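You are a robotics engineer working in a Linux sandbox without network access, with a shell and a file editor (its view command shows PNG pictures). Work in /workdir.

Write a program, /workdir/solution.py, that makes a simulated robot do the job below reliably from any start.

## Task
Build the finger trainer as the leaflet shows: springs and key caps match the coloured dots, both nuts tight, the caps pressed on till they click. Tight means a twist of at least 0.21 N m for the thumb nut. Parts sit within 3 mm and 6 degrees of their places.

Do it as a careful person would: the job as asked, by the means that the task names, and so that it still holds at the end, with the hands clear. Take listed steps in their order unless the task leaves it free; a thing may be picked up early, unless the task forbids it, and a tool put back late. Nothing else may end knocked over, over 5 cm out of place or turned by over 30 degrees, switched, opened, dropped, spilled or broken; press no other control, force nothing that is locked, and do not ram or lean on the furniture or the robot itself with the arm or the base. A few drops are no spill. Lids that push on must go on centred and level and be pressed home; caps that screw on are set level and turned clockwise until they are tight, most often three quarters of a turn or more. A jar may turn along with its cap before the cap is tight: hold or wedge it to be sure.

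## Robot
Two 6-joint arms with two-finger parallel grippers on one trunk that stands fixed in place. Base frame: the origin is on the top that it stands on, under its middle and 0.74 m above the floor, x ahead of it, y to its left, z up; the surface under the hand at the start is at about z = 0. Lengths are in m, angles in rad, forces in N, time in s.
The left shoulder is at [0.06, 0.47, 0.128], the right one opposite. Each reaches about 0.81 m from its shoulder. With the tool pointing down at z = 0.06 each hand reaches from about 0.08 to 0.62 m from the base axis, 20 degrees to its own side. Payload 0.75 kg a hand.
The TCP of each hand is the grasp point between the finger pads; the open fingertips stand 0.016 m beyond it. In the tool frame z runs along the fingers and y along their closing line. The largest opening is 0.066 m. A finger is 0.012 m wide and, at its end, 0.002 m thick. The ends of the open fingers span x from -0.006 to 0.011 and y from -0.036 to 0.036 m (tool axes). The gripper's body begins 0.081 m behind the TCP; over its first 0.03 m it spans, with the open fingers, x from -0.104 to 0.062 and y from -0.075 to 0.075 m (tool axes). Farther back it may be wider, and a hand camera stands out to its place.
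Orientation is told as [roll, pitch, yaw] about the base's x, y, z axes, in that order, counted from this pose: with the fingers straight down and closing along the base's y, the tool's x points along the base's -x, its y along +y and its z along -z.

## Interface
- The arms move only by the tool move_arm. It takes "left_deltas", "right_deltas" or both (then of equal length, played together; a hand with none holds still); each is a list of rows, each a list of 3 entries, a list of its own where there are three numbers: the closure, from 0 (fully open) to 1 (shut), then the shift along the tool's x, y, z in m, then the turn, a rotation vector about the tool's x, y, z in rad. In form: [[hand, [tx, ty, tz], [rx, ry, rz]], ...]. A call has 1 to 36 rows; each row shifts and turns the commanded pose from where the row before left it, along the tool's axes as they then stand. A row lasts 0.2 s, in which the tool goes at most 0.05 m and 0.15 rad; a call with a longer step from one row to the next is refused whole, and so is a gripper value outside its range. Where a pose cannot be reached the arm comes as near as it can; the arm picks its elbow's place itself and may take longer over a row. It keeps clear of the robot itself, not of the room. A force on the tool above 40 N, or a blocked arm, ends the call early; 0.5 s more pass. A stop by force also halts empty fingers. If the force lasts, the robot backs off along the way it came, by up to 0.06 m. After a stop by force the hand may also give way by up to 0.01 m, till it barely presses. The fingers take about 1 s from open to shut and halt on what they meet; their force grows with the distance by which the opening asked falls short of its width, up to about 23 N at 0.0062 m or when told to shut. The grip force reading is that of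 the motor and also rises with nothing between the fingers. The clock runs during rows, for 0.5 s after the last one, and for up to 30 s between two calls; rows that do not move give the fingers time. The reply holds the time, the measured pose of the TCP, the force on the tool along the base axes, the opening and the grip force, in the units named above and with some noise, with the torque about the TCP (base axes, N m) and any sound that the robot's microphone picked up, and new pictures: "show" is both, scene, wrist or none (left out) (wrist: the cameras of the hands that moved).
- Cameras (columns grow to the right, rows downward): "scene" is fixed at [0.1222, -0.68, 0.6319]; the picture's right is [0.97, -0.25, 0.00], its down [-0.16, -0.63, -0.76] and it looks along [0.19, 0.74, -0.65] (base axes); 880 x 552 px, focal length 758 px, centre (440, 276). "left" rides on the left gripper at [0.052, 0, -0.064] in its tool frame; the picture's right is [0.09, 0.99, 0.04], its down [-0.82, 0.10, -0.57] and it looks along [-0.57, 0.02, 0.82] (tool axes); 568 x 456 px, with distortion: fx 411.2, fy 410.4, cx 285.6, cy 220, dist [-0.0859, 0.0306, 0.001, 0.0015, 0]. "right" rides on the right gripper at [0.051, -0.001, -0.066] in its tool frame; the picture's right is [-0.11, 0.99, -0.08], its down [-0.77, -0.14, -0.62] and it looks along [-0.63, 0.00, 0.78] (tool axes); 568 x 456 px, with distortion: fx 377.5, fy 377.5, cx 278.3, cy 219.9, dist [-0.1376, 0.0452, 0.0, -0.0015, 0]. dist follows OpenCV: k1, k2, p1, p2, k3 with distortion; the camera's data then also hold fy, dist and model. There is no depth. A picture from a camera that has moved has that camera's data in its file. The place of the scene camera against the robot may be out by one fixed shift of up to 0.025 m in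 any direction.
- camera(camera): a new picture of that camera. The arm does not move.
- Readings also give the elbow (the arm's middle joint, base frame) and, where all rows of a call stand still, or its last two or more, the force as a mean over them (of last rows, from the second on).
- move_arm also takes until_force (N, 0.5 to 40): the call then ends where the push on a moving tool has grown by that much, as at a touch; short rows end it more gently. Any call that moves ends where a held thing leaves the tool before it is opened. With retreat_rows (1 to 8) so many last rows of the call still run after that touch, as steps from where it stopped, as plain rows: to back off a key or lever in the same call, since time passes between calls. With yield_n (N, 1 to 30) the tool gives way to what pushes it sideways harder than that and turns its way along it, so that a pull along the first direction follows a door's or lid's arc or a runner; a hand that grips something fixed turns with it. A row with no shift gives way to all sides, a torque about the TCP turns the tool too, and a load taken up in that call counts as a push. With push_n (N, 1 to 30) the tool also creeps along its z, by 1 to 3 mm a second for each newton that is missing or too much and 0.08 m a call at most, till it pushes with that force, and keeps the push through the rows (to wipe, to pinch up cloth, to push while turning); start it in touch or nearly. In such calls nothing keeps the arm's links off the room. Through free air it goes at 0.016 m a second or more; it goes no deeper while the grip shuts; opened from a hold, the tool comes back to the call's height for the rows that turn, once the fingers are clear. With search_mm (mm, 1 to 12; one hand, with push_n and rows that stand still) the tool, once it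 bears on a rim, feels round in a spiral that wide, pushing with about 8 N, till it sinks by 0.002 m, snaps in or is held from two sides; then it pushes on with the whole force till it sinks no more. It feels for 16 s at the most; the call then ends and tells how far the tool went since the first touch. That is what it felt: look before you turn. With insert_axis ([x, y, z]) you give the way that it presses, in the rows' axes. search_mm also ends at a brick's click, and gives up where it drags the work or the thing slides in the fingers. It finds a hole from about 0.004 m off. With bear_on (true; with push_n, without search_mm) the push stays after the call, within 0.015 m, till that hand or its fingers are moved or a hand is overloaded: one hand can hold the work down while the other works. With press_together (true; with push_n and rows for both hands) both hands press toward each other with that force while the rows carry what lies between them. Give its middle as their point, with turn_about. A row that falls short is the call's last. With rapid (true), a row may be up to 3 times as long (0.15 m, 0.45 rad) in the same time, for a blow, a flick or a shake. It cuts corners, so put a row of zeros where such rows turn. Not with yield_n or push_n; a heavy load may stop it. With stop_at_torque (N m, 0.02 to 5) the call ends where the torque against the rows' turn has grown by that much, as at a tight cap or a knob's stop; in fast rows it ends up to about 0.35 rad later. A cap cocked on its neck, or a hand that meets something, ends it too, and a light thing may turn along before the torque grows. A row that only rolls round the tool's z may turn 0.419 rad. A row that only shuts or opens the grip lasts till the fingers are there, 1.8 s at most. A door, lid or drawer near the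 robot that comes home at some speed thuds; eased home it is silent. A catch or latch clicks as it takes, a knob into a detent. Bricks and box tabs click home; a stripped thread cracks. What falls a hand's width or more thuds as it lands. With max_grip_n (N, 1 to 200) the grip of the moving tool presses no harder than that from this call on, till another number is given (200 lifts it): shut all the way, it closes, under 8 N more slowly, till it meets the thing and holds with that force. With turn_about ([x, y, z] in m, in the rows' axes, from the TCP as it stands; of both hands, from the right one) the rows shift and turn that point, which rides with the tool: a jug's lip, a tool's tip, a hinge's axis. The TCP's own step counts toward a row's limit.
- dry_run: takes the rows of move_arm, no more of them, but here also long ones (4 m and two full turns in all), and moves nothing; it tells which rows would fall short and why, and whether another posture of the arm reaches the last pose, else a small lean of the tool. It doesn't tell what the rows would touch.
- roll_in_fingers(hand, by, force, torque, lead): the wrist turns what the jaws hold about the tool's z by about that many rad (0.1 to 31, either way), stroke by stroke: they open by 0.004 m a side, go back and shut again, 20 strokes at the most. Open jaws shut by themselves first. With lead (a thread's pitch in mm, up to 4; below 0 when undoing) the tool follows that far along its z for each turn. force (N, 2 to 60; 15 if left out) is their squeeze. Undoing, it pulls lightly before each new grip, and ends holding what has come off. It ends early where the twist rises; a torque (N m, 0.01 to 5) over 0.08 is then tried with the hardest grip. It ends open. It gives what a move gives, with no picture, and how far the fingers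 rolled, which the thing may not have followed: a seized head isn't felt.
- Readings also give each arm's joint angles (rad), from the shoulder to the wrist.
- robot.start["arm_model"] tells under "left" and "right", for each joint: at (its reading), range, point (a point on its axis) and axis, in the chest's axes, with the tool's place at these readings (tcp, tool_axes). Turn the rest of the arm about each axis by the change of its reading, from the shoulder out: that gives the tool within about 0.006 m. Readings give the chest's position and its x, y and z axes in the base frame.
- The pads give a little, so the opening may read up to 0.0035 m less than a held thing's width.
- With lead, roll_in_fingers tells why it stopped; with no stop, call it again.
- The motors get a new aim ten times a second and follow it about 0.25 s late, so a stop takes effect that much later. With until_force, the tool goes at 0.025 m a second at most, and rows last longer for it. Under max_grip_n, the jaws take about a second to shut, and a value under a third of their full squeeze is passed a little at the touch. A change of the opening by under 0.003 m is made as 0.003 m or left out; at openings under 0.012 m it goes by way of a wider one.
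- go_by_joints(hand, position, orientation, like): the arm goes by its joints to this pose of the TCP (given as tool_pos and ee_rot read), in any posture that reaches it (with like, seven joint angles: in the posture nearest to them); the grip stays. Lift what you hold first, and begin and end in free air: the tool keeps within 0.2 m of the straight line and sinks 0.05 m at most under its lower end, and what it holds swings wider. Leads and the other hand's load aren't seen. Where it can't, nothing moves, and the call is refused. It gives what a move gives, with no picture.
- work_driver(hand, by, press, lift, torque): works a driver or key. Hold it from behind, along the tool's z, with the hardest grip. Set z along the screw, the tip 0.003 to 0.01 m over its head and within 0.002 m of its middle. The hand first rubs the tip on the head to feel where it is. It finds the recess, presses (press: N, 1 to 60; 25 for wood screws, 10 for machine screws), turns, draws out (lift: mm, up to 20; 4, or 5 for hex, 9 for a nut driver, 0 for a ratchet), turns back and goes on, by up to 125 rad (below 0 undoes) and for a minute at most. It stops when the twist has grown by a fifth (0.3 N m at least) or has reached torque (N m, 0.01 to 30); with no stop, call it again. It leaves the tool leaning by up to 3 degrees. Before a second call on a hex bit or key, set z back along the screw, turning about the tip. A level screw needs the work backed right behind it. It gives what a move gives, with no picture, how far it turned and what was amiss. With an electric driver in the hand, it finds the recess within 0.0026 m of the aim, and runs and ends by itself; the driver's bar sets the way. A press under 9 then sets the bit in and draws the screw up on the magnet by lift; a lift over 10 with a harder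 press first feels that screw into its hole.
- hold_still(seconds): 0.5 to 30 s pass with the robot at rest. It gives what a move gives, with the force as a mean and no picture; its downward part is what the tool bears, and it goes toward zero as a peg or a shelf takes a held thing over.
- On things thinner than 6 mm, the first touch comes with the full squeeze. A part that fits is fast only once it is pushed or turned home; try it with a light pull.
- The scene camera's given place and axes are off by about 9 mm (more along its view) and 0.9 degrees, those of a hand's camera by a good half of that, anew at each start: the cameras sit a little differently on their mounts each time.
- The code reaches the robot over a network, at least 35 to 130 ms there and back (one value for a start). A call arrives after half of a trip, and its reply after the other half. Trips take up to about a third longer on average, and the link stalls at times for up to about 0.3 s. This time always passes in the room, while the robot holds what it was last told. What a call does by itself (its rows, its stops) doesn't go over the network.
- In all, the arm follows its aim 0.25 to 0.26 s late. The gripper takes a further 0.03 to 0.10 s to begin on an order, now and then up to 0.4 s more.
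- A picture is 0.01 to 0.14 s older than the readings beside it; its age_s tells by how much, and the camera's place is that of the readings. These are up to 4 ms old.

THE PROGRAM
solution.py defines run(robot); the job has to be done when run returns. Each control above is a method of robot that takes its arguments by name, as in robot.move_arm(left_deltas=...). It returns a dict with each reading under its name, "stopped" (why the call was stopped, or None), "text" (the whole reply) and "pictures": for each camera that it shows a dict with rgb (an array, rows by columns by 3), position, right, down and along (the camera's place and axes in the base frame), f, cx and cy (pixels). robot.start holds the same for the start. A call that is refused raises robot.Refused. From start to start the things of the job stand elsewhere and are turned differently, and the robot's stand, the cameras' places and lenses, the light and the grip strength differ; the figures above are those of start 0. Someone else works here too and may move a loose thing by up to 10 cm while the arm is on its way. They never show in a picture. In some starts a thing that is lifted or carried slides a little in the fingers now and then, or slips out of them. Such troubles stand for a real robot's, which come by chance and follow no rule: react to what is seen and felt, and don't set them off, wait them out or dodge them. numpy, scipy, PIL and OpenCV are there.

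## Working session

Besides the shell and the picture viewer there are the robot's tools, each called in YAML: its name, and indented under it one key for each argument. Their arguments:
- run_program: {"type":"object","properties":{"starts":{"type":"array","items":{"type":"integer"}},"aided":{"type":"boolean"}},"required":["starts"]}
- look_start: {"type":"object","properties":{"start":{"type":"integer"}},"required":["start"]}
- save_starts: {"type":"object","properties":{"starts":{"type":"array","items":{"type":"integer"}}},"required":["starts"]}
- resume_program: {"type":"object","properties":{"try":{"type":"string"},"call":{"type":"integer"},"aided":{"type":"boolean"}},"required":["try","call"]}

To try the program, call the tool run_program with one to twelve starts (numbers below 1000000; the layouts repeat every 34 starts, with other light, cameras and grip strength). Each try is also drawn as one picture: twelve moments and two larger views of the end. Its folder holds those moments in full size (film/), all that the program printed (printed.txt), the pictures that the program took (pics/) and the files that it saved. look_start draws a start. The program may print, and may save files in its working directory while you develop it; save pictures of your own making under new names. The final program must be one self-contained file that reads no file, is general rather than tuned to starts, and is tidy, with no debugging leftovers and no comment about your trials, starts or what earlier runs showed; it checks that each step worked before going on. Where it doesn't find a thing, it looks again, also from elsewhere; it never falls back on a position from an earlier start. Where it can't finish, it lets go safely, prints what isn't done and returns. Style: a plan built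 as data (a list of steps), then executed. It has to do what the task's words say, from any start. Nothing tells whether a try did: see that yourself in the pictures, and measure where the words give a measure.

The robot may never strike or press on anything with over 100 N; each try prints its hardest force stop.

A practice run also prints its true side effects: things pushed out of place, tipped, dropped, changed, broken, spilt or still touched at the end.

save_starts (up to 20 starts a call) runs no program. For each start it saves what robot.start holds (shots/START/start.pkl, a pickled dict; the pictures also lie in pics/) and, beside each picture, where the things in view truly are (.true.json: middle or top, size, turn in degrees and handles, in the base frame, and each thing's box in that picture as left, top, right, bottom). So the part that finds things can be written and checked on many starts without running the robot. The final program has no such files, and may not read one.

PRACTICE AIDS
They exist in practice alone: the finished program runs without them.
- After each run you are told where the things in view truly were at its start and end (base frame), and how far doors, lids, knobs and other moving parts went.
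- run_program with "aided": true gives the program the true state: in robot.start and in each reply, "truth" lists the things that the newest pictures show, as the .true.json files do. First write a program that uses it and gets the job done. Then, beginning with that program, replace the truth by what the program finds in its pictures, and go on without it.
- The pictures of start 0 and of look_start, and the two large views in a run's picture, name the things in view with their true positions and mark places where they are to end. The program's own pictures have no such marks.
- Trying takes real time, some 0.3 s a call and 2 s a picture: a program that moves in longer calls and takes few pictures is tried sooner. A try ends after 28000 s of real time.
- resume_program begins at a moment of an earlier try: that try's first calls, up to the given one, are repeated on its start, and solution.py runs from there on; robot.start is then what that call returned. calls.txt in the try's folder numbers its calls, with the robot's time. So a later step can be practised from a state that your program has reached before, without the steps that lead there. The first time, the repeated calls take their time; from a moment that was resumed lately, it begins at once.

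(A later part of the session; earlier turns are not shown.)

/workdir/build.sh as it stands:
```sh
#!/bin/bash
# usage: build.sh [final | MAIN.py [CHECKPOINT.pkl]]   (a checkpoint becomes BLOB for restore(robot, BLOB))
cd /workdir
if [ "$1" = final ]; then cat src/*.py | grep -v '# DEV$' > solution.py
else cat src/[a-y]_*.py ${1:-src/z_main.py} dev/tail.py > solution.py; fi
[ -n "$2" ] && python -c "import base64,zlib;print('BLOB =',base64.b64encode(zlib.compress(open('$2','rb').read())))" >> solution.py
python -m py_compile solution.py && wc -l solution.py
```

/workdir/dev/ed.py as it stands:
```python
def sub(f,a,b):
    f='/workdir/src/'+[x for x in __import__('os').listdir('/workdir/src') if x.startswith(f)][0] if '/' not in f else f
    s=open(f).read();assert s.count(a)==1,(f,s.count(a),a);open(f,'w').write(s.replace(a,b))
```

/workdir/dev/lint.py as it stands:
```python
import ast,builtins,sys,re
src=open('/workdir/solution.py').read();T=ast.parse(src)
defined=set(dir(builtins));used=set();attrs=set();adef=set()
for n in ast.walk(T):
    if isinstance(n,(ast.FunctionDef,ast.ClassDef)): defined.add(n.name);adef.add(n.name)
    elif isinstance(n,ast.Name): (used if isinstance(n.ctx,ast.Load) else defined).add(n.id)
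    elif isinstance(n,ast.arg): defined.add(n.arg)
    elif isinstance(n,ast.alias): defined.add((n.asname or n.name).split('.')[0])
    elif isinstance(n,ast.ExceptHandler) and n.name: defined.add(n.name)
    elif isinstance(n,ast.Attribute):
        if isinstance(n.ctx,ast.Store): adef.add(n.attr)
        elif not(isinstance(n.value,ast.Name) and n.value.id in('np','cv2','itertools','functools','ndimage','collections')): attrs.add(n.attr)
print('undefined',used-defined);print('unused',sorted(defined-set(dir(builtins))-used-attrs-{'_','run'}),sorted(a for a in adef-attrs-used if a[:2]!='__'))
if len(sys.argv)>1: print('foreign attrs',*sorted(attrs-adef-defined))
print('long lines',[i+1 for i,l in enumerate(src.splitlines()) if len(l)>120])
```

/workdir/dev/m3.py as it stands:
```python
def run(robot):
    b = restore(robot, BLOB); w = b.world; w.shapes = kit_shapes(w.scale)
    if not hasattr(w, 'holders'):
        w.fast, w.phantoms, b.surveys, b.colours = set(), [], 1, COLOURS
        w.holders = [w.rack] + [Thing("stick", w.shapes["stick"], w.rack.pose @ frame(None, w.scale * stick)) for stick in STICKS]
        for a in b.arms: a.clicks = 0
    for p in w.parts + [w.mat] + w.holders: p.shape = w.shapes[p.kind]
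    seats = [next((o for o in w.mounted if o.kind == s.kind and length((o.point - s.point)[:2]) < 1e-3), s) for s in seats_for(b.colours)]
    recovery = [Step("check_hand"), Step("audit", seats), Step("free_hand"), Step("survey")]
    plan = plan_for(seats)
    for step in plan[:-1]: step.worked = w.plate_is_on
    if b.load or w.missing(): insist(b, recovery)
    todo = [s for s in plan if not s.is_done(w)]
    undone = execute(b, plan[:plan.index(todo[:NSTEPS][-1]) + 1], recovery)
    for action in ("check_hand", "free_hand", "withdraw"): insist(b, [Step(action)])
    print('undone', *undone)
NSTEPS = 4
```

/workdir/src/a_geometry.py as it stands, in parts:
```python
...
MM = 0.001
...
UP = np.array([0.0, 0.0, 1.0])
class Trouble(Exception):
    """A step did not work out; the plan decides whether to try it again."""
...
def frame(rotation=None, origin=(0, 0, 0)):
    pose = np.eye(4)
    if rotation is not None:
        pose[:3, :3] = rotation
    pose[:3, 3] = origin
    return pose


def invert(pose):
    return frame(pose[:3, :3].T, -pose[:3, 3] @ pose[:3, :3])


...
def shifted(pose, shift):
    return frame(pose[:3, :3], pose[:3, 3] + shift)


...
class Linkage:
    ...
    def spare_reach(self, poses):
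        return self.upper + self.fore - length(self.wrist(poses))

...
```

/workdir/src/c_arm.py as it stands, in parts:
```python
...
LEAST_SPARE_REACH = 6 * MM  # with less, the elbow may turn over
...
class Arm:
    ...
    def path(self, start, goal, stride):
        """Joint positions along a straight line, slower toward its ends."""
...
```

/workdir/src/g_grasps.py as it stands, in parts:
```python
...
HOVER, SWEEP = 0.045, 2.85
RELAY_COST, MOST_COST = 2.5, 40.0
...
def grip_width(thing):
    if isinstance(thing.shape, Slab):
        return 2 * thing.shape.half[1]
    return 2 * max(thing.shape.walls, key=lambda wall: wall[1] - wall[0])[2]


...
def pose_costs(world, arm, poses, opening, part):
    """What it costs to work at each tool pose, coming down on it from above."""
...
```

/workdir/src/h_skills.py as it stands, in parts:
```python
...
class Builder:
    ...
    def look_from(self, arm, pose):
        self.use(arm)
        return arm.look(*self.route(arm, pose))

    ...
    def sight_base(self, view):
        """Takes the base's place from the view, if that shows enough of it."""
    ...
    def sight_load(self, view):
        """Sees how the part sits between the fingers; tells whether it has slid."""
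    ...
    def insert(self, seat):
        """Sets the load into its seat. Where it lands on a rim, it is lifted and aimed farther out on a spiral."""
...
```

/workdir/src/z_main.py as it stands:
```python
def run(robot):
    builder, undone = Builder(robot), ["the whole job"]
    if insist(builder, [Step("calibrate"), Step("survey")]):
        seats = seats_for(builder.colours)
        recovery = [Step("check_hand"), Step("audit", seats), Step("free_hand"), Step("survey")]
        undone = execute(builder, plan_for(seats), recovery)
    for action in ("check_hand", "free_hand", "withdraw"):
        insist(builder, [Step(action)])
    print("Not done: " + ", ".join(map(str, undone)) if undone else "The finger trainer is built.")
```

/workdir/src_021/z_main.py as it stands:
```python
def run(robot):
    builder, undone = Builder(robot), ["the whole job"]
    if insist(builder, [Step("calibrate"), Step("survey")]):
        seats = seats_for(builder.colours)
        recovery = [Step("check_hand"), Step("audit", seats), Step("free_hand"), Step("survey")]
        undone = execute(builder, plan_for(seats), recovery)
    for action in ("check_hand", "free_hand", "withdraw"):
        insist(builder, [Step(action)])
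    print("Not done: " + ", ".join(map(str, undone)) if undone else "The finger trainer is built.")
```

```bash
cd /workdir && python - <<'E'
import sys; sys.path.insert(0,'dev')
from ed import sub
sub('h','''# Heights over a part's seat (mm): where it meets what it slips onto, and below which it is past the last ledge.
WAY_IN = {"spring": (8.7, 6.5), "plunger": (9.2, 6.5), "spacer": (58.8, 35), "plate": (23.8, 4),
          "nut": (9.5, 5.5), "cap": (8, 4.5)}
''','')
sub('g','''RELAY_COST, MOST_COST = 2.5, 40.0
''','''RELAY_COST, MOST_COST = 2.5, 40.0

# Heights over a part's seat (mm): where it meets what it slips onto, and below which it is past the last ledge.
WAY_IN = {"spring": (8.7, 6.5), "plunger": (9.2, 6.5), "spacer": (58.8, 35), "plate": (23.8, 4),
          "nut": (9.5, 5.5), "cap": (8, 4.5)}
''')
sub('g','''def pose_costs(world, arm, poses, opening, part):
    """What it costs to work at each tool pose, coming down on it from above."""
    raised = frame(None, HOVER * UP) @ poses
''','''def pose_costs(world, arm, poses, opening, part, at_seat=False):
    """What it costs to work at each tool pose, coming down on it from above."""
    raised = frame(None, max(HOVER, at_seat * (WAY_IN[part.kind][0] + 10) * MM) * UP) @ poses
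''')
sub('g','''        return np.array([pose_costs(world, arm, tools, width + room, part) for arm in arms])
''','''        return np.array([pose_costs(world, arm, tools, width + room, part, pose is seat) for arm in arms])
''')
sub('h','''            costs = pose_costs(self.world, arm, tools, grip_width(load.part) + 7 * MM, load.part)
            if on_base and costs.min() > MOST_COST:
                raise Trouble(f"the {load.part.kind} cannot get to its place as it is held")
            view = self.look_from(arm, shifted(tools[costs.argmin()], height * UP))
            if not self.sight_load(view):
                break
        if on_base:
            self.sight_base(view)
        return target_now() @ turns[costs.argmin()] @ invert(load.held)
''','''            costs = pose_costs(self.world, arm, tools, grip_width(load.part) + 7 * MM, load.part, on_base)
            if on_base and costs.min() > MOST_COST:
                raise Trouble(f"the {load.part.kind} cannot get to its place as it is held")
            view, spin = self.look_from(arm, shifted(tools[costs.argmin()], height * UP)), turns[costs.argmin()]
            has_slid = self.sight_load(view)
            entry = shifted(target_now() @ spin @ invert(load.held), (height - 0.03) * UP)
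            if not has_slid and arm.linkage.spare_reach(entry) > LEAST_SPARE_REACH:
                break
            load.gripped = load.held
        if on_base:
            self.sight_base(view)
        return target_now() @ spin @ invert(load.held)
''')
E
./build.sh; cat dev/par; cat dev/t12.py
```

```text
1893 solution.py
#!/bin/bash
export OMP_NUM_THREADS=1 OPENBLAS_NUM_THREADS=1; python $1 0 & python $1 1; wait
from data import *
QUIET[0]=True
for s in sorted(RUNS)[int(sys.argv[1])::2]:
    arms,b,sc,V,C,T=survey(s);w=pickle.load(open(f'world{s}.pkl','rb'));out=[];t0=time.time()
    steps=[('spring',c,p) for c,p in zip(COLOURS,PEGS)]+[('plunger','plain',p+.0208*UP) for p in PEGS]+[('spacer','plain',p) for p in STUDS]+[('plate','plain',np.array([0,.022,.035]))]+[('nut','yellow',p+.05*UP) for p in STUDS]+[('cap',c,p+.0558*UP) for c,p in zip(COLOURS,PEGS)]
    for k,c,p in steps:
        seat=w.on_base(p);P=[x for x in w.loose if (x.kind,x.colour)==(k,c)]
        if not P: continue
        part=min(P,key=lambda x:length(x.middle-seat[:3,3]));m=next_move(w,arms,part,seat);ph=np.degrees(np.arccos(-m.grasp[2,2]*.99999))
        if m.cost>2.5 or m.target is not seat: 
            t='%s%d'%(k[:3],np.degrees(angle_between(part.pose[:3,2],UP)))
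            for _ in range(4):
                t+=' %s p%d lean%d c%.1f'%(m.arm.name[0],round(np.degrees(np.arctan2(-m.grasp[0,2],-m.grasp[2,2]))),np.degrees(angle_between((m.start@m.grasp)[:3,2],-UP)),m.cost)
                if m.target is seat: break
                t+=' > R%d(%.2f,%.2f)'%(np.degrees(np.arccos(m.target[2,2])),*m.target[:2,3]);part.pose=m.target;m=next_move(w,arms,part,seat)
            out.append(t)
        w.loose.remove(part);part.pose=seat;w.mounted[len(w.mounted)]=part
    print(s,'%.0fs'%(time.time()-t0),out,flush=True)
```

```bash
cd /workdir && sed -i 's/^NSTEPS = .*/NSTEPS = 2/' dev/m3.py && ./build.sh dev/m3.py runs/022_start8/ck626.pkl
```

```text
1902 solution.py
```

resume_program:
  try: "022_start8"
  call: 626

```text
start 8: the program ran to its end; ended at 1178 s after 110 calls; force stops 0; side effects: none; picture: runs/023_start8/film.png
truly, at the start (base frame, m): trainer base middle [0.292, -0.075, 0.039], turned -96.0 degrees; black spring middle [0.356, 0.184, 0.016], turned -116.0 degrees; plunger middle [0.421, 0.199, 0.022], turned 118.0 degrees; blue spring middle [0.226, 0.192, 0.016], turned -86.0 degrees; plunger middle [0.458, 0.012, 0.025], turned 14.0 degrees; green spring middle [0.361, 0.12, 0.016], turned -158.0 degrees; plunger middle [0.463, -0.036, 0.025], turned -19.0 degrees; red spring middle [0.293, 0.148, 0.016], turned 176.0 degrees; plunger middle [0.531, -0.083, 0.005], turned 125.0 degrees; yellow spring middle [0.323, 0.18, 0.016], turned -55.0 degrees; plunger middle [0.506, -0.156, 0.022], turned -103.0 degrees; guide plate middle [0.394, -0.041, 0.016], turned -88.0 degrees; spacer middle [0.286, 0.226, 0.009], turned -71.0 degrees; spacer middle [0.346, -0.328, 0.009], turned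 77.0 degrees; black key cap middle [0.519, -0.305, -0.001], turned 149.0 degrees; blue key cap middle [0.358, -0.191, 0.008], turned 44.0 degrees
truly, at the end (base frame, m): trainer base middle [0.291, -0.075, 0.039], turned -96.0 degrees; plunger middle [0.308, -0.015, 0.06], turned -32.0 degrees; plunger middle [0.303, -0.139, 0.06], turned 141.0 degrees; plunger middle [0.322, -0.078, 0.06], turned -60.0 degrees; guide plate middle [0.312, -0.077, 0.056], turned -95.0 degrees; spacer middle [0.302, -0.181, 0.036], turned -148.0 degrees; black key cap middle [0.519, -0.305, -0.001], turned 149.0 degrees; blue key cap middle [0.358, -0.191, 0.008], turned 44.0 degrees; green key cap middle [0.392, -0.242, 0.008], turned -103.0 degrees; red key cap middle [0.472, -0.184, 0.008], turned -132.0 degrees; thumb nut middle [0.322, 0.027, 0.066], turned 58.0 degrees; thumb nut middle [0.302, -0.181, 0.072], turned -132.0 degrees; muscle stimulator middle [0.365, -0.412, 0.049], turned 6.0 degrees; green plug middle [0.276, -0.51, 0.009], turned 95.0 degrees; yellow plug middle [0.278, -0.54, 0.009], turned 96.0 degrees; black plug middle [0.306, -0.57, 0.009], turned -69.0 degrees
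undone
```

```bash
cd /workdir && dev/lg 023_start8 40 120 | grep -v -e ' seat cap' -e ' pin ' -e CHECKP | cut -c1-150; ./build.sh; python dev/lint.py | head
```

```text
[40 1079] stroke 2.84 0.04 -0.4
[43 -1] nut [-0.17 0.11 0.13] rise 0.83 hand [-1.26 -0.48 19.87] 0.72
[47 1099] STOPPED stopped in row 16 (left hand): the torque grew by the amount asked; the commanded pose is now the measured one
[48 1100] stroke 2.25 -0.06 -7.1
[53 1112] nut [-0.92 0.11 -0.2 ] rise -0.39 hand [3.74 -1.2 54.71] 0.72
[66 1123] wrench -2.816 0.02 0.22 0.8 [324.5 29.1 79.5] 0.0259
[67 1124] wrench -2.777 0.012 0.14 -0.3 [324.5 29.2 79.6] 0.0259
[68 1125] wrench -2.755 0.018 0.16 0.1 [324.5 29.2 79.6] 0.0259
[69 1125] wrench -2.718 0.01 0.08 0.9 [324.6 29.1 79.6] 0.0257
[70 1126] wrench -2.658 0.011 0.03 3.0 [324.8 28.8 79.5] 0.0254
[71 1127] wrench -2.588 0.003 -0.03 0.3 [324.9 28.9 79.5] 0.0251
[72 1128] wrench -2.526 -0.0 -0.12 0.1 [324.9 29 79.5] 0.0243
[73 1128] wrench -2.484 0.018 0.18 1.5 [324.9 28.9 79.6] 0.024
[74 1129] wrench -2.463 0.027 0.3 0.9 [325 29 79.6] 0.024
[75 1130] wrench -2.434 0.029 0.33 7.5 [325.1 28.9 79.6] 0.024
[76 1131] wrench -2.405 0.03 0.38 0.8 [325.1 29 79.6] 0.0243
[77 1132] wrench -2.379 0.034 0.39 6.5 [325.2 28.9 79.5] 0.0243
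[77 1132] WRENCHED 0.37 tips 3.6 12
[80 1135] STEP mount yellow nut
[80 1135] MOVE nut yellow right [403.29 -300.23 10.14] tilt 0 pitch -20 cost 0.6 
[82 1145] hover [0.16 0.66 0 -0.83 -0.26 -0.02] 0.72 0.62 96
[89 1151] gripped 0.0259 0.0256 31.1 [-1.86 -2.1 4.98 -0.1 0.83 0.03]
[91 1158] in hand [-4.88 13.34 -0 0.45 -0.21 0.3 ] 0.81 0.7 71 0.0259 
[91 1158] base [0.69 -1.05 4.44 0.13 0.27 -0 ] 0.78 132
[104 1169] landed [-0.56 -0.45 -1.26] 8.6
[108 1174] placed [-1.38 -10.57 -0.01 0.08 -0.41 -1.33] 0.76 0.69 97
[108 1174] STEP check_hand
[109 1175] STEP free_hand
[109 1175] STEP withdraw
[110 1178] cpu 3.140450279
1893 solution.py
undefined set()
unused ['__getattr__', '__init__', '__str__', 'audit', 'check_hand', 'click', 'free_hand', 'layer', 'restore', 'survey', 'tighten', 'withdraw'] ['audit', 'check_hand', 'click', 'free_hand', 'hsv', 'restore', 'survey', 'tighten', 'withdraw']
long lines [194, 572, 711, 910, 1103, 1111, 1129, 1178, 1458, 1495, 1498, 1511, 1520, 1586, 1615, 1638, 1683, 1688, 1843, 1845, 1861, 1862, 1864, 1870, 1893]
```

run_program:
  starts: [46,49,51,52,56,57,58,59,60,61,62,63]

```text
start 46: the program ran to its end; ended at 1507 s after 1060 calls; force stops 0; side effects: none; picture: runs/024_start46/film.png
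truly, at the start (base frame, m): trainer base middle [0.269, 0.055, 0.048], turned -82.0 degrees; black spring middle [0.25, 0.322, 0.022], turned 86.0 degrees; plunger middle [0.489, 0.139, 0.029], turned 27.0 degrees; blue spring middle [0.219, 0.306, 0.022], turned -18.0 degrees; plunger middle [0.459, 0.098, 0.032], turned -153.0 degrees; green spring middle [0.33, 0.311, 0.022], turned 55.0 degrees; plunger middle [0.497, -0.013, 0.029], turned -76.0 degrees; red spring middle [0.336, -0.223, 0.022], turned 8.0 degrees; plunger middle [0.488, 0.076, 0.029], turned 153.0 degrees; yellow spring middle [0.314, 0.254, 0.022], turned -65.0 degrees; plunger middle [0.46, -0.063, 0.032], turned 83.0 degrees; guide plate middle [0.381, 0.042, 0.022], turned 92.0 degrees; spacer middle [0.371, 0.273, 0.025], turned -170.0 degrees; spacer middle [0.277, 0.295, 0.025], turned 112.0 degrees; black key cap middle [0.291, -0.234, 0.014], turned 146.0 degrees; blue key cap middle [0.402, -0.194, 0.014], turned 91.0 degrees
truly, at the end (base frame, m): trainer base middle [0.267, 0.054, 0.048], turned -83.0 degrees; plunger middle [0.294, -0.012, 0.071], turned -15.0 degrees; blue spring middle [0.29, 0.092, 0.042], turned 20.0 degrees; plunger middle [0.27, 0.125, 0.071], turned 174.0 degrees; green spring middle [0.301, 0.059, 0.042], turned 54.0 degrees; plunger middle [0.301, 0.025, 0.071], turned -48.0 degrees; red spring middle [0.301, 0.024, 0.042], turned -173.0 degrees; plunger middle [0.29, 0.092, 0.071], turned 101.0 degrees; plunger middle [0.3, 0.06, 0.071], turned 121.0 degrees; guide plate middle [0.291, 0.058, 0.066], turned -82.0 degrees; black key cap middle [0.27, 0.125, 0.093], turned -56.0 degrees; blue key cap middle [0.29, 0.092, 0.093], turned -131.0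 degrees; green key cap middle [0.3, 0.06, 0.093], turned 143.0 degrees; red key cap middle [0.301, 0.025, 0.093], turned 23.0 degrees; yellow key cap middle [0.294, -0.012, 0.093], turned 22.0 degrees; thumb nut middle [0.275, 0.172, 0.078], turned -23.0 degrees
mount yellow cap: the cap is not where it was
The finger trainer is built.

start 49: the program ran to its end; ended at 1481 s after 1017 calls; force stops 0; side effects: none; picture: runs/024_start49/film.png
truly, at the start (base frame, m): trainer base middle [0.242, -0.034, 0.043], turned -87.0 degrees; black spring middle [0.323, 0.167, 0.018], turned 147.0 degrees; plunger middle [0.436, 0.084, 0.028], turned 171.0 degrees; blue spring middle [0.243, 0.229, 0.018], turned -46.0 degrees; plunger middle [0.439, 0.03, 0.028], turned -55.0 degrees; green spring middle [0.292, 0.222, 0.018], turned -87.0 degrees; plunger middle [0.442, -0.023, 0.028], turned -104.0 degrees; red spring middle [0.307, 0.09, 0.018], turned -115.0 degrees; plunger middle [0.445, -0.077, 0.028], turned 37.0 degrees; yellow spring middle [0.198, 0.204, 0.018], turned 22.0 degrees; plunger middle [0.48, -0.122, 0.025], turned -109.0 degrees; guide plate middle [0.365, -0.03, 0.018], turned 94.0 degrees; spacer middle [0.341, 0.238, 0.021], turned -151.0 degrees; spacer middle [0.327, -0.274, 0.021], turned 156.0 degrees; black key cap middle [0.225, -0.311, 0.01], turned 138.0 degrees; blue key cap middle [0.343, -0.211, 0.01], turned 50.0 degrees
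truly, at the end (base frame, m): trainer base middle [0.24, -0.034, 0.043], turned -88.0 degrees; black spring middle [0.249, 0.035, 0.038], turned 98.0 degrees; plunger middle [0.249, 0.035, 0.067], turned -82.0 degrees; guide plate middle [0.264, -0.033, 0.062], turned -88.0 degrees; spacer middle [0.268, -0.149, 0.04], turned -172.0 degrees; black key cap middle [0.249, 0.035, 0.089], turned -50.0 degrees; blue key cap middle [0.266, 0.002, 0.089], turned 164.0 degrees; green key cap middle [0.274, -0.033, 0.089], turned 133.0 degrees; red key cap middle [0.272, -0.067, 0.089], turned 12.0 degrees; yellow key cap middle [0.262, -0.103, 0.089], turned 138.0 degrees; thumb nut middle [0.258, 0.083, 0.074], turned -142.0 degrees; thumb nut middle [0.268, -0.15, 0.074], turned -62.0 degrees; muscle stimulator middle [0.317, -0.396, 0.047], turned 3.0 degrees; green plug middle [0.224, -0.488, 0.008], turned -87.0 degrees; yellow plug middle [0.24, -0.506, 0.008], turned -111.0 degrees; black plug middle [0.228, -0.551, 0.008], turned -87.0 degrees
The finger trainer is built.

start 51: the program ran to its end; ended at 2075 s after 1349 calls; force stops 0; side effects: none; picture: runs/024_start51/film.png
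truly, at the start (base frame, m): trainer base middle [0.269, -0.001, 0.047], turned -89.0 degrees; black spring middle [0.274, 0.201, 0.023], turned -109.0 degrees; plunger middle [0.466, 0.191, 0.03], turned -72.0 degrees; blue spring middle [0.247, 0.247, 0.023], turned 59.0 degrees; plunger middle [0.454, 0.047, 0.033], turned -126.0 degrees; green spring middle [0.365, -0.201, 0.023], turned -170.0 degrees; plunger middle [0.493, -0.035, 0.03], turned -93.0 degrees; red spring middle [0.34, 0.157, 0.023], turned 61.0 degrees; plunger middle [0.491, 0.026, 0.03], turned -110.0 degrees; yellow spring middle [0.352, 0.204, 0.023], turned -172.0 degrees; plunger middle [0.498, -0.08, 0.03], turned 178.0 degrees; guide plate middle [0.38, -0.01, 0.023], turned 98.0 degrees; spacer middle [0.325, 0.243, 0.026], turned 60.0 degrees; spacer middle [0.3, 0.176, 0.026], turned 33.0 degrees; black key cap middle [0.424, 0.229, 0.015], turned -77.0 degrees; blue key cap middle [0.474, -0.237, 0.015], turned -53.0 degrees
truly, at the end (base frame, m): trainer base middle [0.266, -0.001, 0.047], turned -89.0 degrees; black spring middle [0.276, 0.065, 0.042], turned -168.0 degrees; plunger middle [0.286, -0.067, 0.07], turned -140.0 degrees; plunger middle [0.276, 0.066, 0.07], turned -165.0 degrees; plunger middle [0.299, 0.0, 0.07], turned -10.0 degrees; plunger middle [0.293, 0.034, 0.07], turned 5.0 degrees; plunger middle [0.296, -0.034, 0.07], turned -141.0 degrees; guide plate middle [0.289, 0.0, 0.065], turned -89.0 degrees; spacer middle [0.288, 0.111, 0.044], turned 14.0 degrees; black key cap middle [0.276, 0.066, 0.092], turned -86.0 degrees; blue key cap middle [0.293, 0.034, 0.092], turned 108.0 degrees; green key cap middle [0.299, 0.0, 0.092], turned 94.0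 degrees; red key cap middle [0.296, -0.034, 0.092], turned -49.0 degrees; yellow key cap middle [0.286, -0.067, 0.092], turned 142.0 degrees; thumb nut middle [0.287, 0.111, 0.076], turned -177.0 degrees; thumb nut middle [0.291, -0.113, 0.076], turned -148.0 degrees
mount blue spring: the spring is not where it was
mount plunger: the plunger is not where it was
mount plunger: the plunger is not where it was
mount yellow nut: the nut does not go into its place
mount yellow nut: stopped in row 4 (right hand): the held thing left the tool; the commanded pose is now the measured one
check_hand: the nut slipped out of the fingers
mount yellow nut: stopped in row 5 (right hand): the held thing left the tool; the commanded pose is now the measured one
check_hand: the nut slipped out of the fingers
The finger trainer is built.

start 52: the program ran to its end; ended at 1345 s after 937 calls; force stops 0; side effects: none; picture: runs/024_start52/film.png
truly, at the start (base frame, m): trainer base middle [0.273, 0.049, 0.05], turned -87.0 degrees; black spring middle [0.354, 0.211, 0.025], turned -47.0 degrees; plunger middle [0.477, 0.3, 0.032], turned 173.0 degrees; blue spring middle [0.304, -0.113, 0.025], turned 148.0 degrees; plunger middle [0.462, 0.109, 0.035], turned -88.0 degrees; green spring middle [0.317, 0.227, 0.025], turned 14.0 degrees; plunger middle [0.497, -0.087, 0.032], turned -164.0 degrees; red spring middle [0.22, 0.252, 0.025], turned 1.0 degrees; plunger middle [0.466, 0.003, 0.035], turned -177.0 degrees; yellow spring middle [0.318, 0.326, 0.025], turned 79.0 degrees; plunger middle [0.501, -0.004, 0.032], turned -129.0 degrees; guide plate middle [0.388, 0.057, 0.025], turned -82.0 degrees; spacer middle [0.259, 0.226, 0.028], turned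 -62.0 degrees; spacer middle [0.299, 0.26, 0.028], turned 35.0 degrees; black key cap middle [0.444, -0.124, 0.017], turned -158.0 degrees; blue key cap middle [0.252, -0.15, 0.017], turned 172.0 degrees
truly, at the end (base frame, m): trainer base middle [0.271, 0.049, 0.05], turned -87.0 degrees; plunger middle [0.28, 0.118, 0.074], turned -125.0 degrees; green spring middle [0.305, 0.051, 0.044], turned 18.0 degrees; plunger middle [0.303, 0.016, 0.074], turned -132.0 degrees; plunger middle [0.298, 0.085, 0.074], turned -124.0 degrees; plunger middle [0.306, 0.051, 0.074], turned -96.0 degrees; guide plate middle [0.296, 0.049, 0.069], turned -87.0 degrees; black key cap middle [0.28, 0.118, 0.095], turned -136.0 degrees; blue key cap middle [0.298, 0.085, 0.095], turned -155.0 degrees; green key cap middle [0.306, 0.051, 0.095], turned 71.0 degrees; red key cap middle [0.303, 0.016, 0.095], turned -89.0 degrees; yellow key cap middle [0.293, -0.018, 0.095], turned 63.0 degrees; thumb nut middle [0.29, 0.164, 0.08], turned -108.0 degrees; thumb nut middle [0.3, -0.065, 0.08], turned 115.0 degrees; yellow plug middle [0.238, -0.436, 0.016], turned 91.0 degrees; green plug middle [0.263, -0.395, 0.016], turned -81.0 degrees
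The finger trainer is built.

start 56: the program ran to its end; ended at 2148 s after 1485 calls; force stops 0; side effects: none; picture: runs/024_start56/film.png
truly, at the start (base frame, m): trainer base middle [0.265, 0.032, 0.041], turned -80.0 degrees; black spring middle [0.29, 0.321, 0.01], turned 102.0 degrees; plunger middle [0.417, 0.272, 0.025], turned -22.0 degrees; blue spring middle [0.348, 0.195, 0.019], turned -127.0 degrees; plunger middle [0.493, 0.119, 0.01], turned 167.0 degrees; green spring middle [0.279, 0.217, 0.019], turned -113.0 degrees; plunger middle [0.436, 0.067, 0.028], turned 45.0 degrees; red spring middle [0.245, 0.285, 0.019], turned 175.0 degrees; plunger middle [0.441, 0.02, 0.028], turned 136.0 degrees; yellow spring middle [0.272, 0.258, 0.019], turned -55.0 degrees; plunger middle [0.481, -0.053, 0.025], turned -81.0 degrees; guide plate middle [0.374, 0.056, 0.019], turned -78.0 degrees; spacer middle [0.298, 0.298, 0.022], turned 31.0 degrees; spacer middle [0.333, -0.165, 0.022], turned 12.0 degrees; black key cap middle [0.268, -0.227, 0.002], turned 103.0 degrees; green key cap middle [0.315, -0.219, 0.002], turned 60.0 degrees
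truly, at the end (base frame, m): trainer base middle [0.262, 0.029, 0.041], turned -81.0 degrees; plunger middle [0.288, -0.027, 0.062], turned -56.0 degrees; blue spring middle [0.281, 0.062, 0.036], turned -118.0 degrees; plunger middle [0.292, 0.004, 0.062], turned 178.0 degrees; green spring middle [0.292, 0.034, 0.036], turned -115.0 degrees; plunger middle [0.263, 0.091, 0.062], turned 45.0 degrees; red spring middle [0.292, 0.003, 0.036], turned -15.0 degrees; plunger middle [0.282, 0.062, 0.062], turned 125.0 degrees; plunger middle [0.292, 0.034, 0.062], turned -14.0 degrees; guide plate middle [0.282, 0.032, 0.058], turned -81.0 degrees; black key cap middle [0.263, 0.091, 0.082], turned -78.0 degrees; blue key cap middle [0.282, 0.062, 0.082], turned 89.0 degrees; green key cap middle [0.292, 0.034, 0.082], turned -111.0 degrees; red key cap middle [0.292, 0.004, 0.082], turned 138.0 degrees; yellow key cap middle [0.288, -0.027, 0.082], turned -4.0 degrees; thumb nut middle [0.267, 0.133, 0.068], turned 72.0 degrees
mount plunger: the plunger did not come between the fingers
mount spacer: the spacer does not go into its place
mount spacer: the spacer does not go into its place
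The finger trainer is built.

start 57: the program ran to its end; ended at 1646 s after 1104 calls; force stops 0; side effects: none; picture: runs/024_start57/film.png
truly, at the start (base frame, m): trainer base middle [0.318, -0.05, 0.043], turned -85.0 degrees; black spring middle [0.292, 0.14, 0.021], turned 147.0 degrees; plunger middle [0.441, 0.145, 0.027], turned 91.0 degrees; blue spring middle [0.242, 0.168, 0.021], turned -90.0 degrees; plunger middle [0.516, 0.001, 0.027], turned -132.0 degrees; green spring middle [0.274, 0.109, 0.021], turned -172.0 degrees; plunger middle [0.549, -0.036, 0.012], turned -87.0 degrees; red spring middle [0.368, 0.22, 0.011], turned 147.0 degrees; plunger middle [0.49, -0.096, 0.03], turned 44.0 degrees; yellow spring middle [0.369, 0.1, 0.021], turned -142.0 degrees; plunger middle [0.494, -0.143, 0.03], turned 11.0 degrees; guide plate middle [0.415, -0.055, 0.021], turned 91.0 degrees; spacer middle [0.295, 0.21, 0.013], turned -155.0 degrees; spacer middle [0.445, -0.32, 0.013], turned -36.0 degrees; black key cap middle [0.391, -0.287, 0.013], turned 101.0 degrees; blue key cap middle [0.317, -0.287, 0.013], turned -116.0 degrees
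truly, at the end (base frame, m): trainer base middle [0.316, -0.05, 0.043], turned -86.0 degrees; plunger middle [0.338, -0.11, 0.064], turned -166.0 degrees; plunger middle [0.345, -0.08, 0.064], turned 45.0 degrees; plunger middle [0.346, -0.048, 0.064], turned 74.0 degrees; guide plate middle [0.336, -0.05, 0.06], turned -86.0 degrees; spacer middle [0.345, -0.151, 0.04], turned 98.0 degrees; black key cap middle [0.322, 0.012, 0.084], turned -96.0 degrees; blue key cap middle [0.338, -0.017, 0.084], turned 57.0 degrees; green key cap middle [0.346, -0.048, 0.084], turned 16.0 degrees; red key cap middle [0.345, -0.08, 0.084], turned -141.0 degrees; yellow key cap middle [0.338, -0.11, 0.084], turned -94.0 degrees; thumb nut middle [0.344, -0.152, 0.07], turned 156.0 degrees; thumb nut middle [0.329, 0.054, 0.07], turned 10.0 degrees; muscle stimulator middle [0.387, -0.424, 0.054], turned 5.0 degrees; green plug middle [0.331, -0.532, 0.013], turned -38.0 degrees; yellow plug middle [0.298, -0.556, 0.013], turned 91.0 degrees
mount plunger: the plunger did not come between the fingers
The finger trainer is built.

start 58: the program ran to its end; ended at 1459 s after 982 calls; force stops 0; side effects: none; picture: runs/024_start58/film.png
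truly, at the start (base frame, m): trainer base middle [0.269, 0.006, 0.042], turned -90.0 degrees; black spring middle [0.349, 0.237, 0.017], turned 47.0 degrees; plunger middle [0.462, 0.112, 0.027], turned -180.0 degrees; blue spring middle [0.284, 0.235, 0.017], turned -125.0 degrees; plunger middle [0.498, 0.063, 0.024], turned 67.0 degrees; green spring middle [0.256, 0.27, 0.017], turned -44.0 degrees; plunger middle [0.513, -0.115, 0.013], turned -91.0 degrees; red spring middle [0.362, 0.28, 0.017], turned -130.0 degrees; plunger middle [0.493, 0.01, 0.024], turned -168.0 degrees; yellow spring middle [0.303, 0.259, 0.017], turned 16.0 degrees; plunger middle [0.499, -0.054, 0.024], turned 88.0 degrees; guide plate middle [0.391, 0.007, 0.017], turned 82.0 degrees; spacer middle [0.266, 0.171, 0.02], turned 6.0 degrees; spacer middle [0.36, -0.161, 0.02], turned -107.0 degrees; black key cap middle [0.474, -0.207, 0.009], turned -59.0 degrees; blue key cap middle [0.296, -0.215, 0.009], turned 35.0 degrees
truly, at the end (base frame, m): trainer base middle [0.266, 0.006, 0.042], turned -89.0 degrees; black spring middle [0.276, 0.073, 0.036], turned 17.0 degrees; plunger middle [0.277, 0.073, 0.065], turned 141.0 degrees; plunger middle [0.3, 0.007, 0.065], turned 28.0 degrees; green spring middle [0.299, 0.006, 0.036], turned 145.0 degrees; plunger middle [0.286, -0.06, 0.065], turned -78.0 degrees; plunger middle [0.292, 0.041, 0.065], turned -109.0 degrees; plunger middle [0.295, -0.026, 0.065], turned 128.0 degrees; guide plate middle [0.29, 0.006, 0.06], turned -90.0 degrees; spacer middle [0.29, -0.106, 0.038], turned -68.0 degrees; black key cap middle [0.277, 0.073, 0.086], turned -29.0 degrees; blue key cap middle [0.292, 0.041, 0.086], turned -175.0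 degrees; green key cap middle [0.3, 0.007, 0.086], turned -2.0 degrees; red key cap middle [0.295, -0.026, 0.086], turned 105.0 degrees; yellow key cap middle [0.286, -0.06, 0.086], turned 171.0 degrees; thumb nut middle [0.288, 0.119, 0.071], turned 78.0 degrees
The finger trainer is built.

start 59: the program ran to its end; ended at 1863 s after 1071 calls; force stops 0; side effects: none; picture: runs/024_start59/film.png
truly, at the start (base frame, m): trainer base middle [0.29, 0.025, 0.044], turned -91.0 degrees; black spring middle [0.343, 0.185, 0.021], turned -141.0 degrees; plunger middle [0.471, 0.16, 0.027], turned 168.0 degrees; blue spring middle [0.271, 0.303, 0.005], turned -3.0 degrees; plunger middle [0.491, 0.074, 0.027], turned -85.0 degrees; green spring middle [0.308, 0.259, 0.021], turned 13.0 degrees; plunger middle [0.466, 0.016, 0.03], turned 51.0 degrees; red spring middle [0.312, 0.221, 0.021], turned 22.0 degrees; plunger middle [0.501, -0.013, 0.027], turned -108.0 degrees; yellow spring middle [0.376, 0.224, 0.021], turned 12.0 degrees; plunger middle [0.463, -0.13, 0.027], turned 18.0 degrees; guide plate middle [0.4, 0.012, 0.021], turned 90.0 degrees; spacer middle [0.387, 0.268, 0.023], turned 128.0 degrees; spacer middle [0.371, -0.267, 0.013], turned 179.0 degrees; black key cap middle [0.275, -0.217, 0.013], turned 118.0 degrees; blue key cap middle [0.303, -0.142, 0.013], turned -135.0 degrees
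truly, at the end (base frame, m): trainer base middle [0.287, 0.025, 0.044], turned -90.0 degrees; plunger middle [0.312, 0.057, 0.066], turned -146.0 degrees; green spring middle [0.318, 0.025, 0.039], turned -157.0 degrees; plunger middle [0.297, 0.089, 0.066], turned 9.0 degrees; plunger middle [0.318, 0.025, 0.066], turned -48.0 degrees; plunger middle [0.314, -0.006, 0.066], turned 36.0 degrees; guide plate middle [0.309, 0.025, 0.061], turned -90.0 degrees; black key cap middle [0.297, 0.089, 0.086], turned -103.0 degrees; blue key cap middle [0.312, 0.057, 0.086], turned -116.0 degrees; green key cap middle [0.318, 0.025, 0.086], turned 80.0 degrees; red key cap middle [0.314, -0.006, 0.086], turned 138.0 degrees; yellow key cap middle [0.303, -0.038, 0.086], turned 90.0 degrees; thumb nut middle [0.309, 0.132, 0.072], turned -158.0 degrees; thumb nut middle [0.308, -0.082, 0.072], turned -72.0 degrees; muscle stimulator middle [0.345, -0.356, 0.051], turned 3.0 degrees; green plug middle [0.236, -0.452, 0.013], turned -67.0 degrees
mount yellow nut: the nut is not where it was
mount yellow nut: the nut is not where it was
mount green cap: the cap did not come between the fingers
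The finger trainer is built.

start 60: the program ran to its end; ended at 2089 s after 1343 calls; force stops 0; side effects: none; picture: runs/024_start60/film.png
truly, at the start (base frame, m): trainer base middle [0.284, -0.038, 0.044], turned -83.0 degrees; black spring middle [0.358, 0.15, 0.019], turned 44.0 degrees; plunger middle [0.494, 0.111, 0.026], turned 151.0 degrees; blue spring middle [0.269, 0.144, 0.019], turned 9.0 degrees; plunger middle [0.519, 0.052, 0.016], turned -119.0 degrees; green spring middle [0.355, 0.207, 0.019], turned -152.0 degrees; plunger middle [0.526, 0.0, 0.017], turned -103.0 degrees; red spring middle [0.278, 0.223, 0.019], turned -113.0 degrees; plunger middle [0.484, -0.067, 0.029], turned 84.0 degrees; yellow spring middle [0.339, 0.125, 0.019], turned -112.0 degrees; plunger middle [0.49, -0.119, 0.029], turned 86.0 degrees; guide plate middle [0.402, -0.024, 0.019], turned 93.0 degrees; spacer middle [0.353, -0.215, 0.022], turned 72.0 degrees; spacer middle [0.3, 0.14, 0.022], turned -157.0 degrees; black key cap middle [0.393, -0.184, 0.011], turned 90.0 degrees; blue key cap middle [0.406, 0.141, 0.011], turned 95.0 degrees
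truly, at the end (base frame, m): trainer base middle [0.281, -0.039, 0.044], turned -84.0 degrees; black spring middle [0.285, 0.03, 0.038], turned -100.0 degrees; plunger middle [0.314, -0.034, 0.067], turned 88.0 degrees; blue spring middle [0.304, -0.003, 0.038], turned -45.0 degrees; plunger middle [0.313, -0.069, 0.067], turned -149.0 degrees; green spring middle [0.314, -0.035, 0.038], turned -176.0 degrees; plunger middle [0.307, -0.103, 0.067], turned -137.0 degrees; red spring middle [0.314, -0.069, 0.038], turned 83.0 degrees; plunger middle [0.285, 0.031, 0.067], turned 89.0 degrees; yellow spring middle [0.307, -0.104, 0.038], turned -36.0 degrees; plunger middle [0.305, -0.003, 0.067], turned 162.0 degrees; guide plate middle [0.304, -0.035, 0.062], turned -84.0 degrees; spacer middle [0.316, -0.148, 0.041], turned 138.0 degrees; spacer middle [0.291, 0.077, 0.041], turned -162.0 degrees; black key cap middle [0.285, 0.031, 0.089], turned 175.0 degrees; blue key cap middle [0.305, -0.003, 0.089], turned 71.0 degrees
mount spacer: the spacer does not go into its place
mount blue cap: the cap is not where it was
The finger trainer is built.

start 61: the program ran to its end; ended at 1421 s after 926 calls; force stops 0; side effects: none; picture: runs/024_start61/film.png
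truly, at the start (base frame, m): trainer base middle [0.271, 0.084, 0.046], turned -87.0 degrees; black spring middle [0.294, 0.345, 0.021], turned -176.0 degrees; plunger middle [0.42, 0.305, 0.028], turned 176.0 degrees; blue spring middle [0.337, -0.169, 0.021], turned 145.0 degrees; plunger middle [0.468, 0.148, 0.031], turned -87.0 degrees; green spring middle [0.344, 0.271, 0.021], turned 33.0 degrees; plunger middle [0.501, 0.048, 0.028], turned -23.0 degrees; red spring middle [0.319, 0.328, 0.021], turned 103.0 degrees; plunger middle [0.477, -0.079, 0.014], turned 2.0 degrees; yellow spring middle [0.241, 0.353, 0.021], turned -141.0 degrees; plunger middle [0.501, 0.111, 0.028], turned 48.0 degrees; guide plate middle [0.397, 0.091, 0.021], turned 106.0 degrees; spacer middle [0.303, 0.253, 0.023], turned -165.0 degrees; spacer middle [0.257, 0.277, 0.023], turned -168.0 degrees; black key cap middle [0.403, -0.122, 0.012], turned 63.0 degrees; blue key cap middle [0.38, -0.07, 0.012], turned -55.0 degrees
truly, at the end (base frame, m): trainer base middle [0.268, 0.084, 0.046], turned -87.0 degrees; plunger middle [0.29, 0.018, 0.07], turned 90.0 degrees; plunger middle [0.276, 0.154, 0.07], turned -123.0 degrees; green spring middle [0.302, 0.087, 0.04], turned -53.0 degrees; plunger middle [0.302, 0.087, 0.07], turned -60.0 degrees; red spring middle [0.299, 0.052, 0.04], turned 67.0 degrees; plunger middle [0.299, 0.052, 0.07], turned 84.0 degrees; plunger middle [0.293, 0.121, 0.07], turned -8.0 degrees; guide plate middle [0.291, 0.085, 0.065], turned -87.0 degrees; black key cap middle [0.276, 0.154, 0.092], turned 68.0 degrees; blue key cap middle [0.293, 0.121, 0.092], turned -41.0 degrees; green key cap middle [0.302, 0.087, 0.092], turned -56.0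 degrees; red key cap middle [0.299, 0.052, 0.092], turned -139.0 degrees; yellow key cap middle [0.29, 0.018, 0.092], turned -63.0 degrees; thumb nut middle [0.286, 0.202, 0.076], turned 54.0 degrees; thumb nut middle [0.297, -0.031, 0.076], turned 132.0 degrees
The finger trainer is built.

start 62: the program ran to its end; ended at 1491 s after 967 calls; force stops 0; side effects: none; picture: runs/024_start62/film.png
truly, at the start (base frame, m): trainer base middle [0.256, -0.02, 0.037], turned -86.0 degrees; black spring middle [0.301, 0.178, 0.015], turned 101.0 degrees; plunger middle [0.443, 0.176, 0.021], turned 24.0 degrees; blue spring middle [0.247, 0.22, 0.015], turned -53.0 degrees; plunger middle [0.484, 0.03, 0.004], turned 121.0 degrees; green spring middle [0.298, 0.223, 0.015], turned -96.0 degrees; plunger middle [0.427, -0.013, 0.024], turned 124.0 degrees; red spring middle [0.199, 0.22, 0.015], turned -72.0 degrees; plunger middle [0.489, -0.026, 0.005], turned 70.0 degrees; yellow spring middle [0.254, 0.16, 0.015], turned -4.0 degrees; plunger middle [0.429, -0.108, 0.024], turned 135.0 degrees; guide plate middle [0.361, -0.019, 0.015], turned -87.0 degrees; spacer middle [0.324, 0.218, 0.017], turned -152.0 degrees; spacer middle [0.384, -0.154, 0.017], turned -33.0 degrees; black key cap middle [0.451, -0.18, 0.007], turned -64.0 degrees; blue key cap middle [0.379, -0.292, -0.002], turned 46.0 degrees
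truly, at the end (base frame, m): trainer base middle [0.255, -0.021, 0.037], turned -86.0 degrees; plunger middle [0.261, 0.041, 0.058], turned 158.0 degrees; guide plate middle [0.276, -0.019, 0.054], turned -86.0 degrees; black key cap middle [0.261, 0.041, 0.077], turned -11.0 degrees; blue key cap middle [0.277, 0.011, 0.077], turned 87.0 degrees; green key cap middle [0.285, -0.018, 0.077], turned 35.0 degrees; red key cap middle [0.284, -0.049, 0.077], turned -34.0 degrees; yellow key cap middle [0.276, -0.08, 0.077], turned -24.0 degrees; thumb nut middle [0.269, 0.083, 0.063], turned 4.0 degrees; thumb nut middle [0.282, -0.121, 0.063], turned 110.0 degrees; muscle stimulator middle [0.306, -0.382, 0.047], turned 2.0 degrees; green plug middle [0.22, -0.462, 0.008], turned -86.0 degrees; yellow plug middle [0.212, -0.503, 0.008], turned 93.0 degrees; black plug middle [0.237, -0.528, 0.008], turned -86.0 degrees; red plug middle [0.211, -0.564, 0.008], turned -75.0 degrees; green lead middle [0.432, -0.474, 0.006]
The finger trainer is built.

start 63: the program ran to its end; ended at 1527 s after 1002 calls; force stops 0; side effects: none; picture: runs/024_start63/film.png
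truly, at the start (base frame, m): trainer base middle [0.284, 0.021, 0.043], turned -82.0 degrees; black spring middle [0.368, 0.2, 0.019], turned -161.0 degrees; plunger middle [0.483, 0.164, 0.026], turned 171.0 degrees; blue spring middle [0.381, -0.207, 0.019], turned -8.0 degrees; plunger middle [0.457, 0.107, 0.029], turned -121.0 degrees; green spring middle [0.363, 0.285, 0.019], turned 130.0 degrees; plunger middle [0.512, -0.063, 0.026], turned 143.0 degrees; red spring middle [0.256, 0.248, 0.019], turned 89.0 degrees; plunger middle [0.501, 0.046, 0.026], turned 77.0 degrees; yellow spring middle [0.282, 0.301, 0.019], turned 117.0 degrees; plunger middle [0.506, -0.006, 0.026], turned 47.0 degrees; guide plate middle [0.392, 0.045, 0.019], turned -78.0 degrees; spacer middle [0.349, 0.227, 0.022], turned -76.0 degrees; spacer middle [0.318, 0.255, 0.022], turned 146.0 degrees; black key cap middle [0.485, 0.129, 0.011], turned 67.0 degrees; blue key cap middle [0.284, -0.136, 0.011], turned 11.0 degrees
truly, at the end (base frame, m): trainer base middle [0.282, 0.021, 0.043], turned -81.0 degrees; plunger middle [0.31, -0.04, 0.066], turned 140.0 degrees; blue spring middle [0.303, 0.057, 0.038], turned 171.0 degrees; plunger middle [0.283, 0.087, 0.066], turned 148.0 degrees; green spring middle [0.314, 0.026, 0.038], turned -22.0 degrees; plunger middle [0.315, -0.007, 0.066], turned -179.0 degrees; red spring middle [0.315, -0.007, 0.038], turned 27.0 degrees; plunger middle [0.304, 0.057, 0.066], turned 56.0 degrees; plunger middle [0.315, 0.026, 0.066], turned 108.0 degrees; guide plate middle [0.304, 0.024, 0.061], turned -81.0 degrees; spacer middle [0.321, -0.086, 0.04], turned 40.0 degrees; black key cap middle [0.283, 0.087, 0.087], turned 167.0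 degrees; blue key cap middle [0.304, 0.057, 0.087], turned 50.0 degrees; green key cap middle [0.315, 0.026, 0.087], turned 116.0 degrees; red key cap middle [0.315, -0.007, 0.087], turned 73.0 degrees; yellow key cap middle [0.31, -0.04, 0.087], turned -1.0 degrees
mount plunger: the plunger did not come between the fingers
The finger trainer is built.
```

```bash
cd /workdir; for s in 46 49 51 52 56 57 58 59 60 61 62 63; do echo "== $s  landings $(grep -c landed runs/024_start$s/log.txt) snaps $(grep -c 'heard: snap' runs/024_start$s/log.txt) other: $(grep SOUND runs/024_start$s/log.txt | grep -v snap | tr '\n' ' ')"; grep -h -e TROUBLE -e WRENCHED -e 'missing {(' runs/024_start$s/log.txt | sed 's/  */ /g' | cut -c1-110; done
```

```text
== 46  landings 23 snaps 5 other: 
[691 948] WRENCHED 0.37 tips 4.8 8
[836 1162] WRENCHED 0.36 tips 4.7 3
[996 1366] TROUBLE mount yellow cap the cap is not where it was
== 49  landings 24 snaps 5 other: 
[724 1043] WRENCHED 0.38 tips 4.5 3
[850 1251] WRENCHED 0.35 tips 2.4 17
== 51  landings 32 snaps 5 other: 
[82 205] TROUBLE mount blue spring the spring is not where it was
[268 474] TROUBLE mount plunger the plunger is not where it was
[299 558] TROUBLE mount plunger the plunger is not where it was
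[825 1199] TROUBLE mount yellow nut the nut does not go into its place
[973 1467] WRENCHED 0.36 tips 3.8 4
[989 1501] TROUBLE mount yellow nut stopped in row 4 (right hand): the held thing left the tool; the commanded
[990 1502] TROUBLE check_hand the nut slipped out of the fingers
[1032 1597] TROUBLE mount yellow nut stopped in row 5 (right hand): the held thing left the tool; the commande
[1033 1598] TROUBLE check_hand the nut slipped out of the fingers
[1175 1844] WRENCHED 0.35 tips 4.5 14
== 52  landings 20 snaps 5 other: 
[621 894] WRENCHED 0.36 tips 4.8 6
[753 1100] WRENCHED 0.36 tips 4.7 2
== 56  landings 40 snaps 5 other: 
[356 575] TROUBLE mount plunger the plunger did not come between the fingers
[680 1002] TROUBLE mount spacer the spacer does not go into its place
[921 1288] TROUBLE mount spacer the spacer does not go into its place
[1190 1695] WRENCHED 0.36 tips 4.6 6
[1299 1879] WRENCHED 0.35 tips 5.3 6
== 57  landings 27 snaps 5 other: 
[317 484] TROUBLE mount plunger the plunger did not come between the fingers
[779 1192] WRENCHED 0.36 tips 3.9 10
[912 1391] WRENCHED 0.36 tips 4.3 13
== 58  landings 21 snaps 5 other: 
[694 1034] WRENCHED 0.36 tips 5.0 4
[801 1212] WRENCHED 0.39 tips 4.2 9
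== 59  landings 22 snaps 5 other: 
[519 821] TROUBLE mount yellow nut the nut is not where it was
[671 1097] WRENCHED 0.36 tips 4.9 7
[679 1126] TROUBLE mount yellow nut the nut is not where it was
[816 1417] WRENCHED 0.36 tips 4.5 3
[916 1570] TROUBLE mount green cap the cap did not come between the fingers
== 60  landings 34 snaps 5 other: 
[671 1047] TROUBLE mount spacer the spacer does not go into its place
[1022 1558] WRENCHED 0.37 tips 5.6 7
[1134 1761] WRENCHED 0.44 tips 3.7 3
[1183 1836] TROUBLE mount blue cap the cap is not where it was
== 61  landings 21 snaps 5 other: 
[625 959] WRENCHED 0.48 tips 5.5 3
[743 1156] WRENCHED 0.35 tips 3.9 10
== 62  landings 21 snaps 5 other: 
[676 1051] WRENCHED 0.38 tips 4.9 16
[791 1249] WRENCHED 0.36 tips 3.9 6
== 63  landings 23 snaps 5 other: 
[251 441] TROUBLE mount plunger the plunger did not come between the fingers
[709 1094] WRENCHED 0.38 tips 4.2 6
[825 1288] WRENCHED 0.45 tips 4.9 3
```

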